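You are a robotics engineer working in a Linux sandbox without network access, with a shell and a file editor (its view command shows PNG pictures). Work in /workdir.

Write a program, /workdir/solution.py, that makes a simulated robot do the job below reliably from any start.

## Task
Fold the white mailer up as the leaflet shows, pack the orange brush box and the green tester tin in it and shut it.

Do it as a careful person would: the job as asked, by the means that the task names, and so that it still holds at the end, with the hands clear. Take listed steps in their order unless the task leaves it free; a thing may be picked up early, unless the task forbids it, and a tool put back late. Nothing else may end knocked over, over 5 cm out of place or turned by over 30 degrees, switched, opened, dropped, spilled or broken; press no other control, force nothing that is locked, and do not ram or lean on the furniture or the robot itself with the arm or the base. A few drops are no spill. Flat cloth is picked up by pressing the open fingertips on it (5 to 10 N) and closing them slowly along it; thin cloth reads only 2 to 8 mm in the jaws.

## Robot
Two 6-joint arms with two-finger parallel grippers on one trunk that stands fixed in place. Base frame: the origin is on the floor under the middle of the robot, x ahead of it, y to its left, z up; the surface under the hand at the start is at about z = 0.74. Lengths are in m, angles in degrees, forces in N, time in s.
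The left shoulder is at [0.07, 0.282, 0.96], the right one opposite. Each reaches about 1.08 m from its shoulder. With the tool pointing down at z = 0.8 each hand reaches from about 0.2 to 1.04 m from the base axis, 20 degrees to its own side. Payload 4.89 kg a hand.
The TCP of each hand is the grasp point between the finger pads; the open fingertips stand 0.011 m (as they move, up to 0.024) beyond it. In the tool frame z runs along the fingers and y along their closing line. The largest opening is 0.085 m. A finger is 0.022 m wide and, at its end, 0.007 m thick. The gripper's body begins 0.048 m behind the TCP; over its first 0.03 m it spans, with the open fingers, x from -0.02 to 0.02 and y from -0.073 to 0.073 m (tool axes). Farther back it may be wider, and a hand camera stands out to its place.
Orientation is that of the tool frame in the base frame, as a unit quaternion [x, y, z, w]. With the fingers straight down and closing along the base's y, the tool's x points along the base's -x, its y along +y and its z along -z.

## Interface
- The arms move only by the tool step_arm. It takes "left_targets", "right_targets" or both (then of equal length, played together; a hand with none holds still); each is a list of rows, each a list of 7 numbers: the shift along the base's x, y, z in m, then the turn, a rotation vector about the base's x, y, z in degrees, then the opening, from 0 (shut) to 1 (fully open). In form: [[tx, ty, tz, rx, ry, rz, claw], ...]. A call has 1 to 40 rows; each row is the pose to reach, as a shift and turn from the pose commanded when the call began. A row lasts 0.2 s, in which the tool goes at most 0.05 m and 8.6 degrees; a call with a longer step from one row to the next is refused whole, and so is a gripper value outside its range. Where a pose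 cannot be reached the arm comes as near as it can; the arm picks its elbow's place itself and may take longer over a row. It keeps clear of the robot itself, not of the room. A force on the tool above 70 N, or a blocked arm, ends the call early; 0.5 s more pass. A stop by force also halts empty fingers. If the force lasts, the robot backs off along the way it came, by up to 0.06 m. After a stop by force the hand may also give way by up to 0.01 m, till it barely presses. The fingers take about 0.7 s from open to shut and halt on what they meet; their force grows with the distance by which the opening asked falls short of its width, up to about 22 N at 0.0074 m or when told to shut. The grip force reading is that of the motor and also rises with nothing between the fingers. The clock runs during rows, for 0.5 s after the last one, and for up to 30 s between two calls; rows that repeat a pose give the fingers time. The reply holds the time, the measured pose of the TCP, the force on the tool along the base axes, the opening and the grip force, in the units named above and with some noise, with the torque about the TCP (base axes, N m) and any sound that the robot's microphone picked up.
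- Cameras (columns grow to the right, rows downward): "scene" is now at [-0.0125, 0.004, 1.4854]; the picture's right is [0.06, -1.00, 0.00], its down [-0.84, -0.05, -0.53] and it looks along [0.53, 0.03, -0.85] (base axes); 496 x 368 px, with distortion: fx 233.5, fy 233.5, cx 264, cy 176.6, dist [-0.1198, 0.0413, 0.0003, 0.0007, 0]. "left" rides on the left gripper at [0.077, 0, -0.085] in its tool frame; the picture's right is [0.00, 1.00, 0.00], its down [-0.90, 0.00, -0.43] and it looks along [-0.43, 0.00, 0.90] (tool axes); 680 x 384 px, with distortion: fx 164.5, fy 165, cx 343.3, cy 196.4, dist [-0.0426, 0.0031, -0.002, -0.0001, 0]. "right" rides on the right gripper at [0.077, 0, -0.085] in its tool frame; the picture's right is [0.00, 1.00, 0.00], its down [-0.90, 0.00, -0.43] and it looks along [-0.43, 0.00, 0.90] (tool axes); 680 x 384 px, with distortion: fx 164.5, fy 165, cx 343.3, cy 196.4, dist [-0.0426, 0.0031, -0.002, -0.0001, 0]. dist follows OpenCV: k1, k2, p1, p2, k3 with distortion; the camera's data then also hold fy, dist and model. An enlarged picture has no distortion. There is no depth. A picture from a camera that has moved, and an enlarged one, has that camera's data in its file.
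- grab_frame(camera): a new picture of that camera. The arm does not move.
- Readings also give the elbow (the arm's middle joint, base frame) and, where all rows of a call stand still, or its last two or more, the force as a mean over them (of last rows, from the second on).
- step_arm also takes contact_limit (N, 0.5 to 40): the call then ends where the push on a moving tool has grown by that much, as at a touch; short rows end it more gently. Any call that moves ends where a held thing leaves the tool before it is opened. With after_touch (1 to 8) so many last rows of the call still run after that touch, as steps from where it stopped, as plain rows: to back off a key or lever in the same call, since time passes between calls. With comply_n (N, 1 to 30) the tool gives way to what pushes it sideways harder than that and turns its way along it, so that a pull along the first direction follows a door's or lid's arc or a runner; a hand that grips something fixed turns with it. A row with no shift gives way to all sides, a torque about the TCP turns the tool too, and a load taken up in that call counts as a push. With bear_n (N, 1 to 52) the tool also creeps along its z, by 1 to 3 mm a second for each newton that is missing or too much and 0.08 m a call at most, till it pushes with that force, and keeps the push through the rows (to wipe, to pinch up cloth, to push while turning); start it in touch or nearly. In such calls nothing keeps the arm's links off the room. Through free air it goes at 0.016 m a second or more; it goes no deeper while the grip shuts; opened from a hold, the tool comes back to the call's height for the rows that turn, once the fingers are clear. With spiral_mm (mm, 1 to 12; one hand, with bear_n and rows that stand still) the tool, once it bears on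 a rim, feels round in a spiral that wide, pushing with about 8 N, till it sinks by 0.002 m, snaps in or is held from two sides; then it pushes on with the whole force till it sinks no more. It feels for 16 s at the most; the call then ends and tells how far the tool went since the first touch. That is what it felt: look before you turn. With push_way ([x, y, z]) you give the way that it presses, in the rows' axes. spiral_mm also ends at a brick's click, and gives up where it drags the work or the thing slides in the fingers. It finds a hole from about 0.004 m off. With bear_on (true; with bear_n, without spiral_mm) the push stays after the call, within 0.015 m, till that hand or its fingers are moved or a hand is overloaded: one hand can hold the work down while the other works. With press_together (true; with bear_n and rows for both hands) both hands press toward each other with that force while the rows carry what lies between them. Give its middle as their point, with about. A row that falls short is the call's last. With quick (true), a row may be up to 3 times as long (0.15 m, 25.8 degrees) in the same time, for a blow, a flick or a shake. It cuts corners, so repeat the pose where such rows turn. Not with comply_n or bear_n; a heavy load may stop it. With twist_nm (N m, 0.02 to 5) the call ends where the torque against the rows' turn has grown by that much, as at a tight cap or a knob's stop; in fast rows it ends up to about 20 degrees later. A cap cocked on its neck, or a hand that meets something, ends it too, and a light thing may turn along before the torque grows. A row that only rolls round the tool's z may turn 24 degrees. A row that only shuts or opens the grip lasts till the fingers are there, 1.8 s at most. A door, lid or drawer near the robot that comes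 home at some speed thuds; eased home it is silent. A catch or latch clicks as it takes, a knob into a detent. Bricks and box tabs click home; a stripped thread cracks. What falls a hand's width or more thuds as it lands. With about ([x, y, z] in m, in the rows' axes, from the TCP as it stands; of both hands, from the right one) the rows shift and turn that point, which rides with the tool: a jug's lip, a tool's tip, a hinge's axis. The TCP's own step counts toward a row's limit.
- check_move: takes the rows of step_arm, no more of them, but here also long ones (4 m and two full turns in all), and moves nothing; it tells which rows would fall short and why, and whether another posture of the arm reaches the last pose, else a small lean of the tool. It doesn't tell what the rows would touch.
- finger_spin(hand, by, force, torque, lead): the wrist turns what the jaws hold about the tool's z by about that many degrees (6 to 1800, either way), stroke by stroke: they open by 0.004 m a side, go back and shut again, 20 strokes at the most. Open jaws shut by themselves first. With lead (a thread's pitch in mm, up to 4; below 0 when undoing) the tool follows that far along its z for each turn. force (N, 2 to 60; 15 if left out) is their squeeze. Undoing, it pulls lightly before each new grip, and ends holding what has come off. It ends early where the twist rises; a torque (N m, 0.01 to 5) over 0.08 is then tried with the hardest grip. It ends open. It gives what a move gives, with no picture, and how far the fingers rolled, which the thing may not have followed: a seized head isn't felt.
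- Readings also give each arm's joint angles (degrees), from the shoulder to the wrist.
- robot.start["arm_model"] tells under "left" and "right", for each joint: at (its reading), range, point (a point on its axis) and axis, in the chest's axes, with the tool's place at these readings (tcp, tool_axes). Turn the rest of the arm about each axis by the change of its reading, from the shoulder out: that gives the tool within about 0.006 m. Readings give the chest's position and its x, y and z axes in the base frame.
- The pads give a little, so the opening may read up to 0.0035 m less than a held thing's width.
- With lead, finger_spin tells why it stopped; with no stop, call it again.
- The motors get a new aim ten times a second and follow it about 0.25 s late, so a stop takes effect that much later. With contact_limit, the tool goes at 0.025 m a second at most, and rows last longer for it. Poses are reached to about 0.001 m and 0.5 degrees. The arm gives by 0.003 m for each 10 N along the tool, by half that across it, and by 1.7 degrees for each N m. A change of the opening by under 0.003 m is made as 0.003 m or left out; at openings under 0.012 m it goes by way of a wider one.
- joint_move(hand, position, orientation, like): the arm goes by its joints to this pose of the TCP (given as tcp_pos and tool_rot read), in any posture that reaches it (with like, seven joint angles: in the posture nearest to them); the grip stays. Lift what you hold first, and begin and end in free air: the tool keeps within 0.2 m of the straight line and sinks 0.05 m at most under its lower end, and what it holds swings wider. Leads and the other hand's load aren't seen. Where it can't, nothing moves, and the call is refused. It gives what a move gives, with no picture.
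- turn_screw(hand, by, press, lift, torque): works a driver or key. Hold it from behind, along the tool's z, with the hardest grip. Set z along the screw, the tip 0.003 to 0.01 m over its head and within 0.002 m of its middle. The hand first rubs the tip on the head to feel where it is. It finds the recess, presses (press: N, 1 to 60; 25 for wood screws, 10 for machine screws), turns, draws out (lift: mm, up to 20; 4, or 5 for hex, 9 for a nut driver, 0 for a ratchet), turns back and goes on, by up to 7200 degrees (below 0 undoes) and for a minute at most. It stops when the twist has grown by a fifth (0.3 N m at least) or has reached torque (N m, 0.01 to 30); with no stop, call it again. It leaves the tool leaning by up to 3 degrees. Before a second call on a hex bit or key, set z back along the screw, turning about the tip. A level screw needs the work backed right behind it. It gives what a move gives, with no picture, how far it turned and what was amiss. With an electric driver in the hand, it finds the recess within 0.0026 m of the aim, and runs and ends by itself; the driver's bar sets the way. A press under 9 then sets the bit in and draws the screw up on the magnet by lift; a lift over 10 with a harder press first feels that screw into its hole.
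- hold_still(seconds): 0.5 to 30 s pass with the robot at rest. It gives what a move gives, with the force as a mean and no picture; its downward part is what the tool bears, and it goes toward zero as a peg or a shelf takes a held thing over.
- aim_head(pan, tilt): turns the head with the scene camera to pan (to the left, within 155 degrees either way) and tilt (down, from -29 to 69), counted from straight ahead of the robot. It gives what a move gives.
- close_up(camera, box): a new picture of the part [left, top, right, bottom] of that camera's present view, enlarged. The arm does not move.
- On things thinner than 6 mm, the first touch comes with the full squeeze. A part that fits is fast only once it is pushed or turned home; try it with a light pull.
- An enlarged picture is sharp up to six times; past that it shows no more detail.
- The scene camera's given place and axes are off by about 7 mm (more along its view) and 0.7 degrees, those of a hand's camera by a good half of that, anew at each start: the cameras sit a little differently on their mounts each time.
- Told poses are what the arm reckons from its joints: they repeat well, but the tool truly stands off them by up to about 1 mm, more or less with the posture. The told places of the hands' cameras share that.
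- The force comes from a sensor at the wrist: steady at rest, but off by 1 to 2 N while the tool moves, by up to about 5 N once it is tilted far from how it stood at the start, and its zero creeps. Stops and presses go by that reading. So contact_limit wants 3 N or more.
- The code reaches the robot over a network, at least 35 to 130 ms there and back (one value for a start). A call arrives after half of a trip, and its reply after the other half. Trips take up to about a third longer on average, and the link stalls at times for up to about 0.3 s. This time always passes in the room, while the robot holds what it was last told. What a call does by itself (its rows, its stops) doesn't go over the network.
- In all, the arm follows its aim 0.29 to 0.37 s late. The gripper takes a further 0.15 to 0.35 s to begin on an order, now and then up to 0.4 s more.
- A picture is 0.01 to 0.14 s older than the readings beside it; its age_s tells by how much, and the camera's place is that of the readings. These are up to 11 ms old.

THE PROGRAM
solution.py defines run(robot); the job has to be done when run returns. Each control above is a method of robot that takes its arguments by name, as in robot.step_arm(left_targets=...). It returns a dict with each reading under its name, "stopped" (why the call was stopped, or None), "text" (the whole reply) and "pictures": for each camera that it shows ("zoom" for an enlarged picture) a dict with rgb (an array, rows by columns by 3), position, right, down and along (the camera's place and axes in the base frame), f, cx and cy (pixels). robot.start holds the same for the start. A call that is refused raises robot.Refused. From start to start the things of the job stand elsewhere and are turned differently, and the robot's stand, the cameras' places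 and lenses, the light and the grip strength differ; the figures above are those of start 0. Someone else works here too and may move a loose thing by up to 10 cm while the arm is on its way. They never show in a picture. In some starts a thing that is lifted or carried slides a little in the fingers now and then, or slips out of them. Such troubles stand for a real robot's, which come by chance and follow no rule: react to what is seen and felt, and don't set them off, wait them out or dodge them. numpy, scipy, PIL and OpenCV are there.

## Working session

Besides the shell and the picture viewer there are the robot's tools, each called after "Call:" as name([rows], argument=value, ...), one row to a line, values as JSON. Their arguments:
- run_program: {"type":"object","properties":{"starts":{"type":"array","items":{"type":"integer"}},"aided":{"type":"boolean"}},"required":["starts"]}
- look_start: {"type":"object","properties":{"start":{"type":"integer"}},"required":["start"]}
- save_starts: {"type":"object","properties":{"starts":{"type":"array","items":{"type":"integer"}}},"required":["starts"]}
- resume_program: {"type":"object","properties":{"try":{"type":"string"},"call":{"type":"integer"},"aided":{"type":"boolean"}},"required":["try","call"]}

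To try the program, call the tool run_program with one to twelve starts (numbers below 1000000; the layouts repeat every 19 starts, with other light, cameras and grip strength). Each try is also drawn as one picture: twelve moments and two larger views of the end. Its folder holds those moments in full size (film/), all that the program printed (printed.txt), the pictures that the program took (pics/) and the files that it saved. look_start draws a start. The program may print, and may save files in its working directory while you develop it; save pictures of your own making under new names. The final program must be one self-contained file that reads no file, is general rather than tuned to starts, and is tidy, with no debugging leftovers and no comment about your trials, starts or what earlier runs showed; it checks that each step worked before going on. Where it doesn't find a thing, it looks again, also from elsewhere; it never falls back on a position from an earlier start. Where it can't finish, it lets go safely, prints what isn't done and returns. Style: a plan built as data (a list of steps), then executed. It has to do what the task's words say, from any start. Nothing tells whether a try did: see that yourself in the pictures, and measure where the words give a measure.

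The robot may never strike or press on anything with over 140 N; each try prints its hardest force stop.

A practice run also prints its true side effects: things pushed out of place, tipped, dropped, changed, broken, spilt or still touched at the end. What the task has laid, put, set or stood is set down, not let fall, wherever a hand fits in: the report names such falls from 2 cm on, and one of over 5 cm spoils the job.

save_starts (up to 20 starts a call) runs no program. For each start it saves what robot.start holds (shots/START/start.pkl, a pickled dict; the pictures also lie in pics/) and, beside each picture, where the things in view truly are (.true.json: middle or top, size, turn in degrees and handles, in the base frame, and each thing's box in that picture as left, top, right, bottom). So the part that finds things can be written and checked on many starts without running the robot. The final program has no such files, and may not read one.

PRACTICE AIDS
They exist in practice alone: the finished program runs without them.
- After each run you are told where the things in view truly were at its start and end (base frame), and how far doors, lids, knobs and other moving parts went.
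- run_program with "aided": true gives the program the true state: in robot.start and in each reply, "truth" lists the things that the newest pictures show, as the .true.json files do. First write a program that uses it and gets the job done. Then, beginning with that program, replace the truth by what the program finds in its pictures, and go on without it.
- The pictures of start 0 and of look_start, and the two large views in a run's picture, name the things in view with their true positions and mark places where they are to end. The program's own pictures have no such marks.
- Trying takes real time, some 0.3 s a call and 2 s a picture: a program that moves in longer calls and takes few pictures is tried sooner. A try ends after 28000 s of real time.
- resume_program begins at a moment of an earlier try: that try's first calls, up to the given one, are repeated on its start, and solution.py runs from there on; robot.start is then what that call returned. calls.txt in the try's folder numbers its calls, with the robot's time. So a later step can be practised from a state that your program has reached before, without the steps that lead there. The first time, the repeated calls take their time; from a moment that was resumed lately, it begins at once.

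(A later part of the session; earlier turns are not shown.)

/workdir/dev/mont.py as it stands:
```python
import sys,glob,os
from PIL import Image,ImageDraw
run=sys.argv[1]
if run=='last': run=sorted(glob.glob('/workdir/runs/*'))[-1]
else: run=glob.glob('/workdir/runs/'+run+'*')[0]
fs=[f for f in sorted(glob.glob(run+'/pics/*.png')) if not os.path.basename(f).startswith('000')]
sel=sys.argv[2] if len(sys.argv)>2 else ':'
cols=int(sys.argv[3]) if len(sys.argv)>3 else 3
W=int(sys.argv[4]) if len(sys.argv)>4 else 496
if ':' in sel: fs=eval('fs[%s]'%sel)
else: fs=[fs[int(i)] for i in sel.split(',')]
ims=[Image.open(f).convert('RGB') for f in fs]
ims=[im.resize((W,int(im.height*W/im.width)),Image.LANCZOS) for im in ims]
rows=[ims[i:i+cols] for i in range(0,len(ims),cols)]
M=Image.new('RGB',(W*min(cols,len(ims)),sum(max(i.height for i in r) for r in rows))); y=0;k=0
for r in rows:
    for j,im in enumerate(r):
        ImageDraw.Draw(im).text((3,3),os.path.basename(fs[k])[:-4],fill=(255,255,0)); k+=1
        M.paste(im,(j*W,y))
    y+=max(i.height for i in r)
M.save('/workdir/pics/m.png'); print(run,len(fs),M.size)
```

Call:
resume_program(try="050_start0", call=82, aided=true)

```text
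start 0: the program ran to its end; ended at 197 s after 18 calls; force stops 0; side effects: mailer left dust is still touched; picture: runs/052_start0/film.png
truly, at the start (base frame, m): white mailer middle [0.388, 0.047, 0.741], turned -97.0 degrees; orange brush box middle [0.485, -0.24, 0.748], turned -40.0 degrees; white mailer inside top [0.392, 0.047, 0.742], turned -97.0 degrees; green tester tin middle [0.537, 0.221, 0.748], turned 90.0 degrees; white mailer right lid wing middle [0.536, -0.07, 0.741], turned to 0.0 degrees (shut 90.0, open 0.0); white mailer right back ear middle [0.453, -0.069, 0.741], turned to 0.0 degrees (shut 90.0, open 0.0); white mailer left lid wing middle [0.561, 0.123, 0.741], turned to 0.0 degrees (shut 90.0, open 0.0); white mailer tuck flap middle [0.622, 0.017, 0.741], turned to -0.0 degrees (shut 90.0, open 0.0); white mailer lid middle [0.547, 0.027, 0.741], turned to -0.0 degrees (shut 90.0, open 0.0); white mailer right inner wall middle [0.366, -0.122, 0.741], turned to 0.0 degrees (shut 90.0, open 0.0); white mailer right wall top middle [0.37, -0.094, 0.741], turned to 0.0 degrees (shut 90.0, open 0.0); white mailer left back ear middle [0.48, 0.143, 0.741], turned to 0.0 degrees (shut 90.0, open 0.0); white mailer right outer wall middle [0.374, -0.065, 0.741], turned to -0.0 degrees (shut 90.0, open 0.0); grey outer cup middle [0.525, -0.435, 0.772], turned -90.0 degrees; mailer leaflet middle [0.818, 0.009, 0.873], turned -91.0 degrees; white mailer left inner wall middle [0.41, 0.217, 0.741], turned to 0.0 degrees (shut 90.0, open 0.0)
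truly, at the end (base frame, m): white mailer middle [0.387, 0.046, 0.757], turned -98.0 degrees; orange brush box middle [0.488, -0.287, 0.748], turned 4.0 degrees; white mailer inside top [0.39, 0.045, 0.759], turned -98.0 degrees; green tester tin middle [0.585, 0.231, 0.748], turned 90.0 degrees; white mailer left lid wing middle [0.553, 0.119, 0.807], turned to 1.7 degrees (shut 90.0, open 0.0); white mailer tuck flap middle [0.609, 0.012, 0.829], turned to -0.0 degrees (shut 90.0, open 0.0); white mailer lid middle [0.537, 0.023, 0.805], turned to 0.7 degrees (shut 90.0, open 0.0); white mailer left back ear middle [0.477, 0.14, 0.781], turned to 0.0 degrees (shut 90.0, open 0.0); white mailer back wall middle [0.463, 0.034, 0.78], turned to 1.6 degrees (shut 90.0, open 0.0); white mailer right lid wing middle [0.525, -0.074, 0.805], turned to 0.8 degrees (shut 90.0, open 0.0); mailer leaflet middle [0.818, 0.009, 0.873], turned -91.0 degrees; white mailer left outer wall middle [0.403, 0.157, 0.758], turned to -0.1 degrees (shut 90.0, open 0.0); white cup liner middle [0.435, -0.43, 0.769], turned -90.0 degrees; white mailer left wall top middle [0.407, 0.186, 0.758], turned to -0.0 degrees (shut 90.0, open 0.0); white mailer right back ear middle [0.446, -0.071, 0.778], turned to 0.0 degrees (shut 90.0, open 0.0); white mailer left inner wall middle [0.412, 0.215, 0.758], turned to -0.0 degrees (shut 90.0, open 0.0)
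truly, parts that move: white mailer right lid wing turns from 90 (shut) to 0 (open) degrees: 0 at the start, 0 to 0.8 on the way, 0.8 at the end; white mailer right back ear turns from 90 (shut) to 0 (open) degrees: 0 at the start, 0 to 0.1 on the way, 0 at the end; white mailer left lid wing turns from 90 (shut) to 0 (open) degrees: 0 at the start, 0 to 3 on the way, 1.7 at the end; white mailer tuck flap turns from 90 (shut) to 0 (open) degrees: -0 at the start, -0 to -0 on the way, -0 at the end; white mailer lid turns from 90 (shut) to 0 (open) degrees: -0 at the start, -0 to 0.7 on the way, 0.7 at the end; white mailer right inner wall turns from 90 (shut) to 0 (open) degrees: 0 at the start, 0 to 0.9 on the way, 0.9 at the end; white mailer right wall top turns from 90 (shut) to 0 (open) degrees: 0 at the start, 0 to 1.1 on the way, 1.1 at the end; white mailer left back ear turns from 90 (shut) to 0 (open) degrees: 0 at the start, 0 to 0 on the way, 0 at the end
  look2 [ 0.3 -0.2  0.1] Lfe 0/-6
  look4 [ 0.2 -0.6 -0. ] Rfe 0/-6 Lfe 0/-6
tilt [('tuck flap', array([  1.9, 235. ,  27.2])), ('left lid wing', array([-92. , 161.7,  56.2]))] [-150.3  237.6   62.2]
in [('tuck flap', array([  4.8, 236.4,  36.2])), ('left lid wing', array([-89. , 162.1,  64.2]))] [-56.7 227.7  11.9]
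down [('tuck flap', array([  0.7, 221.7,  90.2])), ('left lid wing', array([-96.7, 151.9,  68.2]))] [-56.8 227.8  12. ]
free [('tuck flap', array([  4.8, 221.3,  89.2])), ('left lid wing', array([-93.6, 151.3,  67.2])), ('left inner wall', array([-169.7,   -1.3,   18.2]))] [-56.9 227.9  12. ]
```

```bash
cd /workdir; python3 dev/mont.py last -4: 4 440
```

```text
/workdir/runs/052_start0 4 (1760, 327)
```

View /workdir/pics/m.png

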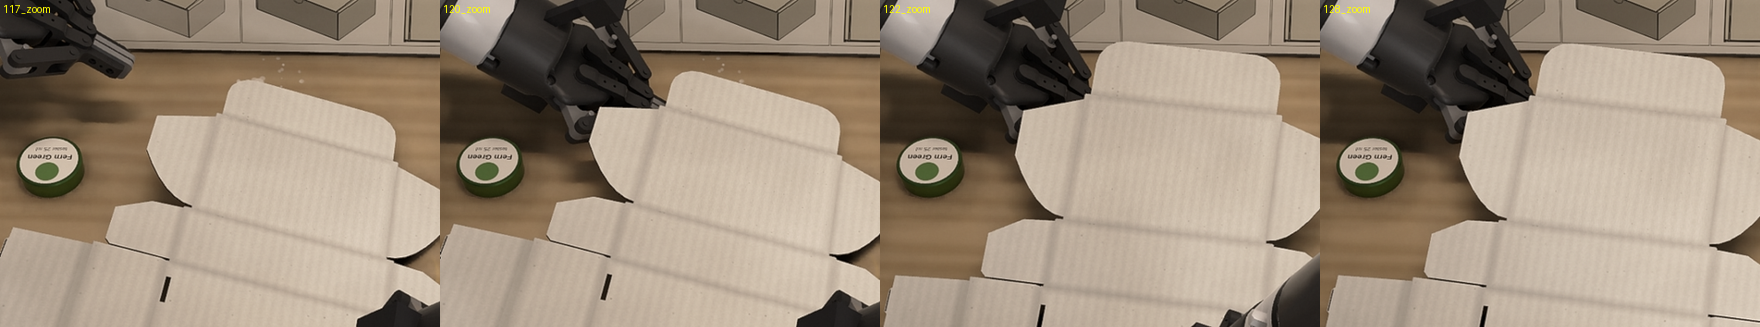

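```bash
cd /workdir/src; ls -la; wc -l *.py; cat a_geo.py b_arms.py c_card.py
```

```text
total 65352
drwxr-xr-x 2 agent agent    4096 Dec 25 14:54 .
drwxr-xr-x 9 agent agent    4096 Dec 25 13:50 ..
-rw-r--r-- 1 agent agent    4156 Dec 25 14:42 a_geo.py
-rw-r--r-- 1 agent agent 5174528 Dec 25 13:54 avg.npy
-rw-r--r-- 1 agent agent    5300 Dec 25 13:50 b_arms.py
-rwxr-xr-x 1 agent agent     885 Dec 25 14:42 build.py
-rw-r--r-- 1 agent agent    4048 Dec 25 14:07 c_card.py
-rw-r--r-- 1 agent agent 3238493 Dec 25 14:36 cache_0.pkl
-rw-r--r-- 1 agent agent 3238493 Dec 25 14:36 cache_1.pkl
-rw-r--r-- 1 agent agent 3238493 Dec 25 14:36 cache_10.pkl
-rw-r--r-- 1 agent agent 3238493 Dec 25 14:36 cache_11.pkl
-rw-r--r-- 1 agent agent 3238493 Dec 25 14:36 cache_12.pkl
-rw-r--r-- 1 agent agent 3238493 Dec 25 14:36 cache_13.pkl
-rw-r--r-- 1 agent agent 3238493 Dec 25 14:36 cache_14.pkl
-rw-r--r-- 1 agent agent 3238493 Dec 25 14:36 cache_15.pkl
-rw-r--r-- 1 agent agent 3238493 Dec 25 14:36 cache_16.pkl
-rw-r--r-- 1 agent agent 3238493 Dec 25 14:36 cache_17.pkl
-rw-r--r-- 1 agent agent 3238493 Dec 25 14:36 cache_18.pkl
-rw-r--r-- 1 agent agent 3238493 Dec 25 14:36 cache_2.pkl
-rw-r--r-- 1 agent agent 3238493 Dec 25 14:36 cache_3.pkl
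-rw-r--r-- 1 agent agent 3238493 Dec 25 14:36 cache_4.pkl
-rw-r--r-- 1 agent agent 3238493 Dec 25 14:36 cache_5.pkl
-rw-r--r-- 1 agent agent 3238493 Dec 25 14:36 cache_6.pkl
-rw-r--r-- 1 agent agent 3238493 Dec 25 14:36 cache_7.pkl
-rw-r--r-- 1 agent agent 3238493 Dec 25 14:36 cache_8.pkl
-rw-r--r-- 1 agent agent 3238493 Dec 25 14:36 cache_9.pkl
-rw-r--r-- 1 agent agent    2005 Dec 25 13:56 cal.pkl
-rw-r--r-- 1 agent agent   12199 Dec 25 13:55 d_view.py
-rw-r--r-- 1 agent agent    5846 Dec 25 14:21 e_things.py
-rw-r--r-- 1 agent agent    4943 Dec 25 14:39 f_table.py
-rw-r--r-- 1 agent agent    4693 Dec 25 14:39 g_poses.py
-rw-r--r-- 1 agent agent    7922 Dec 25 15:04 h_layout.py
-rw-r--r-- 1 agent agent    1315 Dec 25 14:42 i_eyes.py
-rw-r--r-- 1 agent agent   21440 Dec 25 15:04 j_job.py
-rw-r--r-- 1 agent agent    1765 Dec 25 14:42 k_run.py
-rw-r--r-- 1 agent agent     522 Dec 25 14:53 ld.py
-rwxr-xr-x 1 agent agent      93 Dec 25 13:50 mk.sh
-rw-r--r-- 1 agent agent    2874 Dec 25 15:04 spots.pkl
-rw-r--r-- 1 agent agent     880 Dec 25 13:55 t1.py
-rw-r--r-- 1 agent agent     495 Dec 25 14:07 t2.py
-rw-r--r-- 1 agent agent    1104 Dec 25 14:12 t3.py
-rw-r--r-- 1 agent agent     832 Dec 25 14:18 t4.py
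-rw-r--r-- 1 agent agent     833 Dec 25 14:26 t5.py
-rw-r--r-- 1 agent agent    1055 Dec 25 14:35 t6.py
-rw-r--r-- 1 agent agent    2690 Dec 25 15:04 t7.py
-rw-r--r-- 1 agent agent     621 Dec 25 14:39 t8.py
-rw-r--r-- 1 agent agent     913 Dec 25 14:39 t9.py
-rw-r--r-- 1 agent agent    2682 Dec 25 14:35 t_common.py
-rw-r--r-- 1 agent agent     752 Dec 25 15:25 x1.py
-rw-r--r-- 1 agent agent    1338 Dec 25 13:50 x_collect.py
-rw-r--r-- 1 agent agent    6749 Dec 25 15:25 z_dev.py
  129 a_geo.py
  117 b_arms.py
   13 build.py
   92 c_card.py
  244 d_view.py
  118 e_things.py
   89 f_table.py
  101 g_poses.py
  143 h_layout.py
   33 i_eyes.py
  423 j_job.py
   47 k_run.py
   10 ld.py
   13 t1.py
   10 t2.py
   17 t3.py
   14 t4.py
   13 t5.py
   13 t6.py
   31 t7.py
   12 t8.py
   15 t9.py
   41 t_common.py
   11 x1.py
   24 x_collect.py
   87 z_dev.py
 1860 total
"""Folds the white mailer, packs the brush box and the tester tin in it, and shuts it.

Lengths are in mm, angles in degrees, forces in N. Work on the mailer is written in its own
frame: the origin is on the table under the middle of its floor, u points to its right as seen
from its front, v toward its lid and z up.
"""
import math
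from collections import namedtuple
from functools import partial

import cv2
import numpy as np
from scipy import ndimage
from scipy.spatial.transform import Rotation

HANDS = ("left", "right")
SIDE = {"left": -1, "right": 1}
OTHER = {"left": "right", "right": "left"}
U, V, Z = np.eye(3)


class Trouble(Exception):
    """Something kept a step from going as planned."""


# ---------------------------------------------------------------- geometry

def unit(vector):
    vector = np.asarray(vector, float)
    return vector / np.linalg.norm(vector, axis=-1, keepdims=True)


def cos(angle):
    return np.cos(np.radians(angle))


def sin(angle):
    return np.sin(np.radians(angle))


def wrap(angle, period=360):
    return (angle + period / 2) % period - period / 2


def rot(axis, angle):
    x, y, z = unit(axis)
    cross = np.array([[0, -z, y], [z, 0, -x], [-y, x, 0]])
    return np.eye(3) + sin(angle) * cross + (1 - cos(angle)) * cross @ cross


def turn_between(start, end):
    return Rotation.from_matrix(end @ start.T).as_rotvec(degrees=True)


def tool(lean_u=0, lean_v=0, camera=-90):
    """Axes of a downward tool with its camera at that azimuth, leant toward +u, then toward +v."""
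    side = np.array([cos(camera), sin(camera), 0])
    return rot(U, -lean_v) @ rot(V, lean_u) @ np.column_stack([side, np.cross(-Z, side), -Z])


def tip_reach(opening):
    """How far the fingertips stand beyond the TCP."""
    return math.sqrt(57.5 ** 2 - (opening / 2 - 5.7) ** 2) - 33


class Pose:
    """The point midway between the fingertips, the tool's axes and the opening."""

    def __init__(self, tip, axes, opening=0):
        self.tip, self.axes, self.opening = np.array(tip, float), axes, float(opening)

    def by(self, u=0, v=0, z=0):
        return Pose(self.tip + (u, v, z), self.axes, self.opening)

    def at_height(self, z):
        return self.by(z=z - self.tip[2])

    def opened(self, opening):
        return Pose(self.tip, self.axes, opening)

    def back(self, distance):
        return self.by(*-distance * self.axes[:, 2])

    def turned(self, axis, angle, about):
        turn = rot(axis, angle)
        return Pose(about + turn @ (self.tip - about), turn @ self.axes, self.opening)

    def of(self, hand):
        """This pose of the right hand as it is, or mirrored for the left hand."""
        flip = np.array([SIDE[hand], 1, 1])
        return Pose(self.tip * flip, flip[:, None] * self.axes * (1, SIDE[hand], 1), self.opening)

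    def toward(self, other, share):
        turn = Rotation.from_rotvec(share * turn_between(self.axes, other.axes), degrees=True)
        return Pose(self.tip + share * (other.tip - self.tip), turn.as_matrix() @ self.axes,
                    self.opening + share * (other.opening - self.opening))

    @property
    def tcp(self):
        return self.tip - tip_reach(self.opening) * self.axes[:, 2]


class Frame:
    """A level frame on the table; yaw is the heading of its u axis in the base frame."""

    def __init__(self, x, y, yaw, z):
        self.origin, self.yaw, self.axes = np.array([x, y, z], float), float(yaw), rot(Z, yaw)

    @property
    def place(self):
        return np.array([*self.origin[:2], self.yaw])

    def to_base(self, points):
        return self.origin + np.asarray(points, float) @ self.axes.T

    def from_base(self, points):
        return (np.asarray(points, float) - self.origin) @ self.axes

    def pose_to_base(self, pose):
        return Pose(self.to_base(pose.tip), self.axes @ pose.axes, pose.opening)

    def pose_from_base(self, pose):
        return Pose(self.from_base(pose.tip), self.axes.T @ pose.axes, pose.opening)



def gap_between(first, second):
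    """How far apart two frames are, a degree counting as 2.5 mm."""
    return np.linalg.norm((second.place - first.place) * (1, 1, 2.5))

# ---------------------------------------------------------------- the arms

FULL_OPENING = 85
TRAVEL_HEIGHT = 235


class Arms:
    """Moves the hands along poses that are given in self.frame."""

    def __init__(self, robot, table):
        self.robot, self.reading = robot, robot.start
        self.frame = Frame(0, 0, -90, table)
        self.aims = {hand: self.measured(hand) for hand in HANDS}
        self.clicks = 0

    def take(self, reply):
        self.reading = reply
        self.clicks += sum(line.count("click") for line in reply["text"].splitlines() if "heard" in line)
        return reply

    def opening(self, hand):
        return min(FULL_OPENING, 1000 * self.reading[hand + "_opening"])

    def measured(self, hand):
        axes = Rotation.from_quat(self.reading[hand + "_tool_rot"]).as_matrix()
        tcp, opening = 1000 * np.array(self.reading[hand + "_tcp_pos"]), self.opening(hand)
        return Pose(tcp + tip_reach(opening) * axes[:, 2], axes, opening)

    def at(self, hand):
        """The pose that the hand was last sent to."""
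        return self.frame.pose_from_base(self.aims[hand])

    def felt(self, hand):
        """The pose that the hand has."""
        return self.frame.pose_from_base(self.measured(hand))

    def adopt(self, hand):
        """Count further moves from where the hand is, keeping the opening asked."""
        real, asked = self.measured(hand), self.aims[hand].opening
        self.aims[hand] = Pose(real.tcp + tip_reach(asked) * real.axes[:, 2], real.axes, asked)

    def rows(self, hand, path, step, turn):
        rows, last = [], self.aims[hand]
        for pose in map(self.frame.pose_to_base, path):
            length = max(np.linalg.norm(pose.tip - last.tip), np.linalg.norm(pose.tcp - last.tcp))
            angle = np.linalg.norm(turn_between(last.axes, pose.axes))
            count = math.ceil(max(length / step, angle / turn, 0.5) - 1e-6)
            rows += [last.toward(pose, (i + 1) / count) for i in range(count)]
            last = pose
        return rows

    def targets(self, hand, rows):
        start = self.aims[hand]
        return [[*map(float, (row.tcp - start.tcp) / 1000), *map(float, turn_between(start.axes, row.axes)),
                 float(np.clip(row.opening / FULL_OPENING, 0, 1))] for row in rows]

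    def move(self, hand, *path, step=30, turn=8, loaded=False, **options):
        """Go along the path. Tells whether a touch that was asked for ended the move."""
        rows = self.rows(hand, path, step, turn)
        for _ in range(len(rows) // 20 + 5):
            targets = self.targets(hand, rows[:40])
            while max(np.linalg.norm(target[3:6]) for target in targets) > 150:
                targets.pop()
            sent = rows[:len(targets)]
            stopped = self.take(self.robot.step_arm(**{hand + "_targets": targets}, **options))["stopped"]
            self.aims[hand] = sent[-1]
            if stopped:
                gaps = [np.linalg.norm(row.tcp - self.measured(hand).tcp) for row in sent]
                self.aims[hand] = sent[int(np.argmin(gaps))]
                self.adopt(hand)
                if "as much as was asked" in stopped:
                    return True
                if loaded or "held thing" not in stopped:
                    raise Trouble(f"the {hand} hand was stopped: {stopped}")
                rows = rows[int(np.argmin(gaps)):]
                continue
            if "bear_n" in options:
                self.adopt(hand)
            rows = rows[len(sent):]
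            if not rows:
                return False
        raise Trouble(f"the {hand} hand was stopped again and again")

    def travel(self, hand, *path, **options):
        """Go through free air and make sure that the hand has arrived."""
        for _ in range(3):
            self.move(hand, *path, **options)
            self.adopt(hand)
            if np.linalg.norm(self.at(hand).tip - path[-1].tip) < 2.5:
                return
            path = path[-1:]
        raise Trouble(f"the {hand} hand does not reach its place")

    def jaws(self, hand, opening, rows=4):
        """Open or shut the fingers where they are; gives the opening that they come to."""
        self.move(hand, *[self.at(hand).opened(opening)] * rows)
        return self.opening(hand)

    def bear(self, hand, force, way, *path, **options):
        """Push that hard along way, where the hand is or while it follows the path."""
        way = [float(part) for part in self.frame.axes @ way]
        self.move(hand, *(path or [self.at(hand)] * 8), bear_n=force, push_way=way, **options)

    def wait(self, seconds):
        self.take(self.robot.hold_still(seconds=seconds))

    def come(self, hand, *path, **options):
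        """From the hand's resting place, come down from above to the first pose and go on."""
        self.travel(hand, path[0].at_height(max(TRAVEL_HEIGHT, path[0].tip[2])), *path, **options)

    def rest(self, hand):
        """Go up, and to the side where the hand hides nothing from the head."""
        aside = Pose([400, -360 * SIDE[hand], self.frame.origin[2] + TRAVEL_HEIGHT], tool(camera=180), FULL_OPENING)
        here = self.at(hand)
        self.travel(hand, here.at_height(max(TRAVEL_HEIGHT, here.tip[2])), self.frame.pose_from_base(aside), step=45)


# ---------------------------------------------------------------- the mailer's shape

CARD = 1.6
Panel = namedtuple("Panel", "parent hinge outward outline")


def symmetric(half):
    return half + [(-u, v) for u, v in reversed(half)]


def cut_blank():
    """The panels of the flat blank, each after the one that it hangs on."""
    panels = {
        "floor": Panel(None, None, None, symmetric([(85.8, -53.5), (85.8, 53.5)])),
        "front": Panel("floor", (0, -53.5), (0, -1), symmetric(
            [(83.4, -53.5), (83.4, -106.7), (11, -106.7), (9, -100.4), (3.8, -96.4)])),
        "back": Panel("floor", (0, 53.5), (0, 1), symmetric([(83.4, 53.5), (83.4, 107.5)])),
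        "lid": Panel("back", (0, 107.5), (0, 1), symmetric([(77.4, 107.5), (77.4, 212)])),
        "flap": Panel("lid", (0, 212), (0, 1), symmetric(
            [(72.8, 212), (72.8, 237.5), (71, 245), (67, 252), (60, 257), (51.5, 259)])),
    }
    ear = [(83.4, 55.3), (127.5, 55.3), (131.4, 59), (131.4, 89.2), (107.2, 103.4), (83.4, 105)]
    parts = (
        ("front ear", "front", 83.4, [(u, -v) for u, v in ear]),
        ("back ear", "back", 83.4, ear),
        ("outer", "floor", 85.8, [(85.8, -54), (139.8, -54), (139.8, 54), (85.8, 54)]),
        ("top", "{} outer", 139.8, [(139.8, -51), (144.6, -51), (144.6, 51), (139.8, 51)]),
        ("inner", "{} top", 144.6, [(144.6, -51), (195.5, -48), (195.5, 48), (144.6, 51)]),
        ("wing", "lid", 77.4, [(77.4, 109.2), (84, 110.1), (92.2, 114), (99, 119.5), (106.7, 128),
                               (115.5, 140.8), (122.2, 152.6), (122.2, 190), (77.4, 206)]),
    )
    for hand, side in SIDE.items():
        for name, parent, hinge, outline in parts:
            panels[f"{hand} {name}"] = Panel(parent.format(hand), (side * hinge, 0), (side, 0),
                                             [(side * u, v) for u, v in outline])
    return panels


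PANELS = cut_blank()
PANEL_MAP_CORNER = np.array([-210, -120])


def draw_panels():
    """The number of the panel at each point of the flat blank, at two cells a mm; -1 beside it."""
    cells = np.full((780, 840), -1, np.int32)
    for number, panel in enumerate(PANELS.values()):
        cv2.fillPoly(cells, [np.round(32 * (panel.outline - PANEL_MAP_CORNER)).astype(np.int32)], number, shift=4)
    return cells


PANEL_MAP = draw_panels()


def panel_at(points):
    cells = np.round(2 * (points[..., :2] - PANEL_MAP_CORNER)).astype(int)
    return PANEL_MAP[np.clip(cells[..., 1], 0, 779), np.clip(cells[..., 0], 0, 839)]


def sample_outline(outline, spacing):
    """Points along a polygon, clear of its corners, and the outward direction at each."""
    corners = np.array(outline, float)
    sense = np.sign(cv2.contourArea(corners.astype(np.float32), oriented=True))
    points, outward = [], []
    for start, end in zip(corners, np.roll(corners, -1, 0)):
        count = round(np.linalg.norm(end - start) / spacing)
        along = unit(end - start)
        points += [[*(start + (end - start) * (i + 0.5) / count), 0] for i in range(count)]
        outward += [[sense * along[1], -sense * along[0], 0]] * count
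    return np.array(points), np.array(outward)


def sample_rims():
    rims = [sample_outline(panel.outline, 6) for panel in PANELS.values()]
    points, outward = (np.vstack(part) for part in zip(*rims))
    owner = np.repeat(np.arange(len(rims)), [len(rim[0]) for rim in rims])
    return points, outward, owner, panel_at(points + outward) < 0


RIM_POINTS, RIM_OUTWARD, RIM_PANEL, RIM_CUT = sample_rims()


def fold(angles):
    """The turn and the shift that take each panel's middle plane to its folded place."""
    placed = {"floor": (np.eye(3), CARD / 2 * Z)}
    for name, panel in list(PANELS.items())[1:]:
        turn, shift = placed[panel.parent]
        bend = rot([panel.outward[1], -panel.outward[0], 0], angles.get(name, 0))
        hinge = np.array([*panel.hinge, 0])
        placed[name] = (turn @ bend, turn @ (hinge - bend @ hinge) + shift)
    return tuple(np.array(part) for part in zip(*placed.values()))
```

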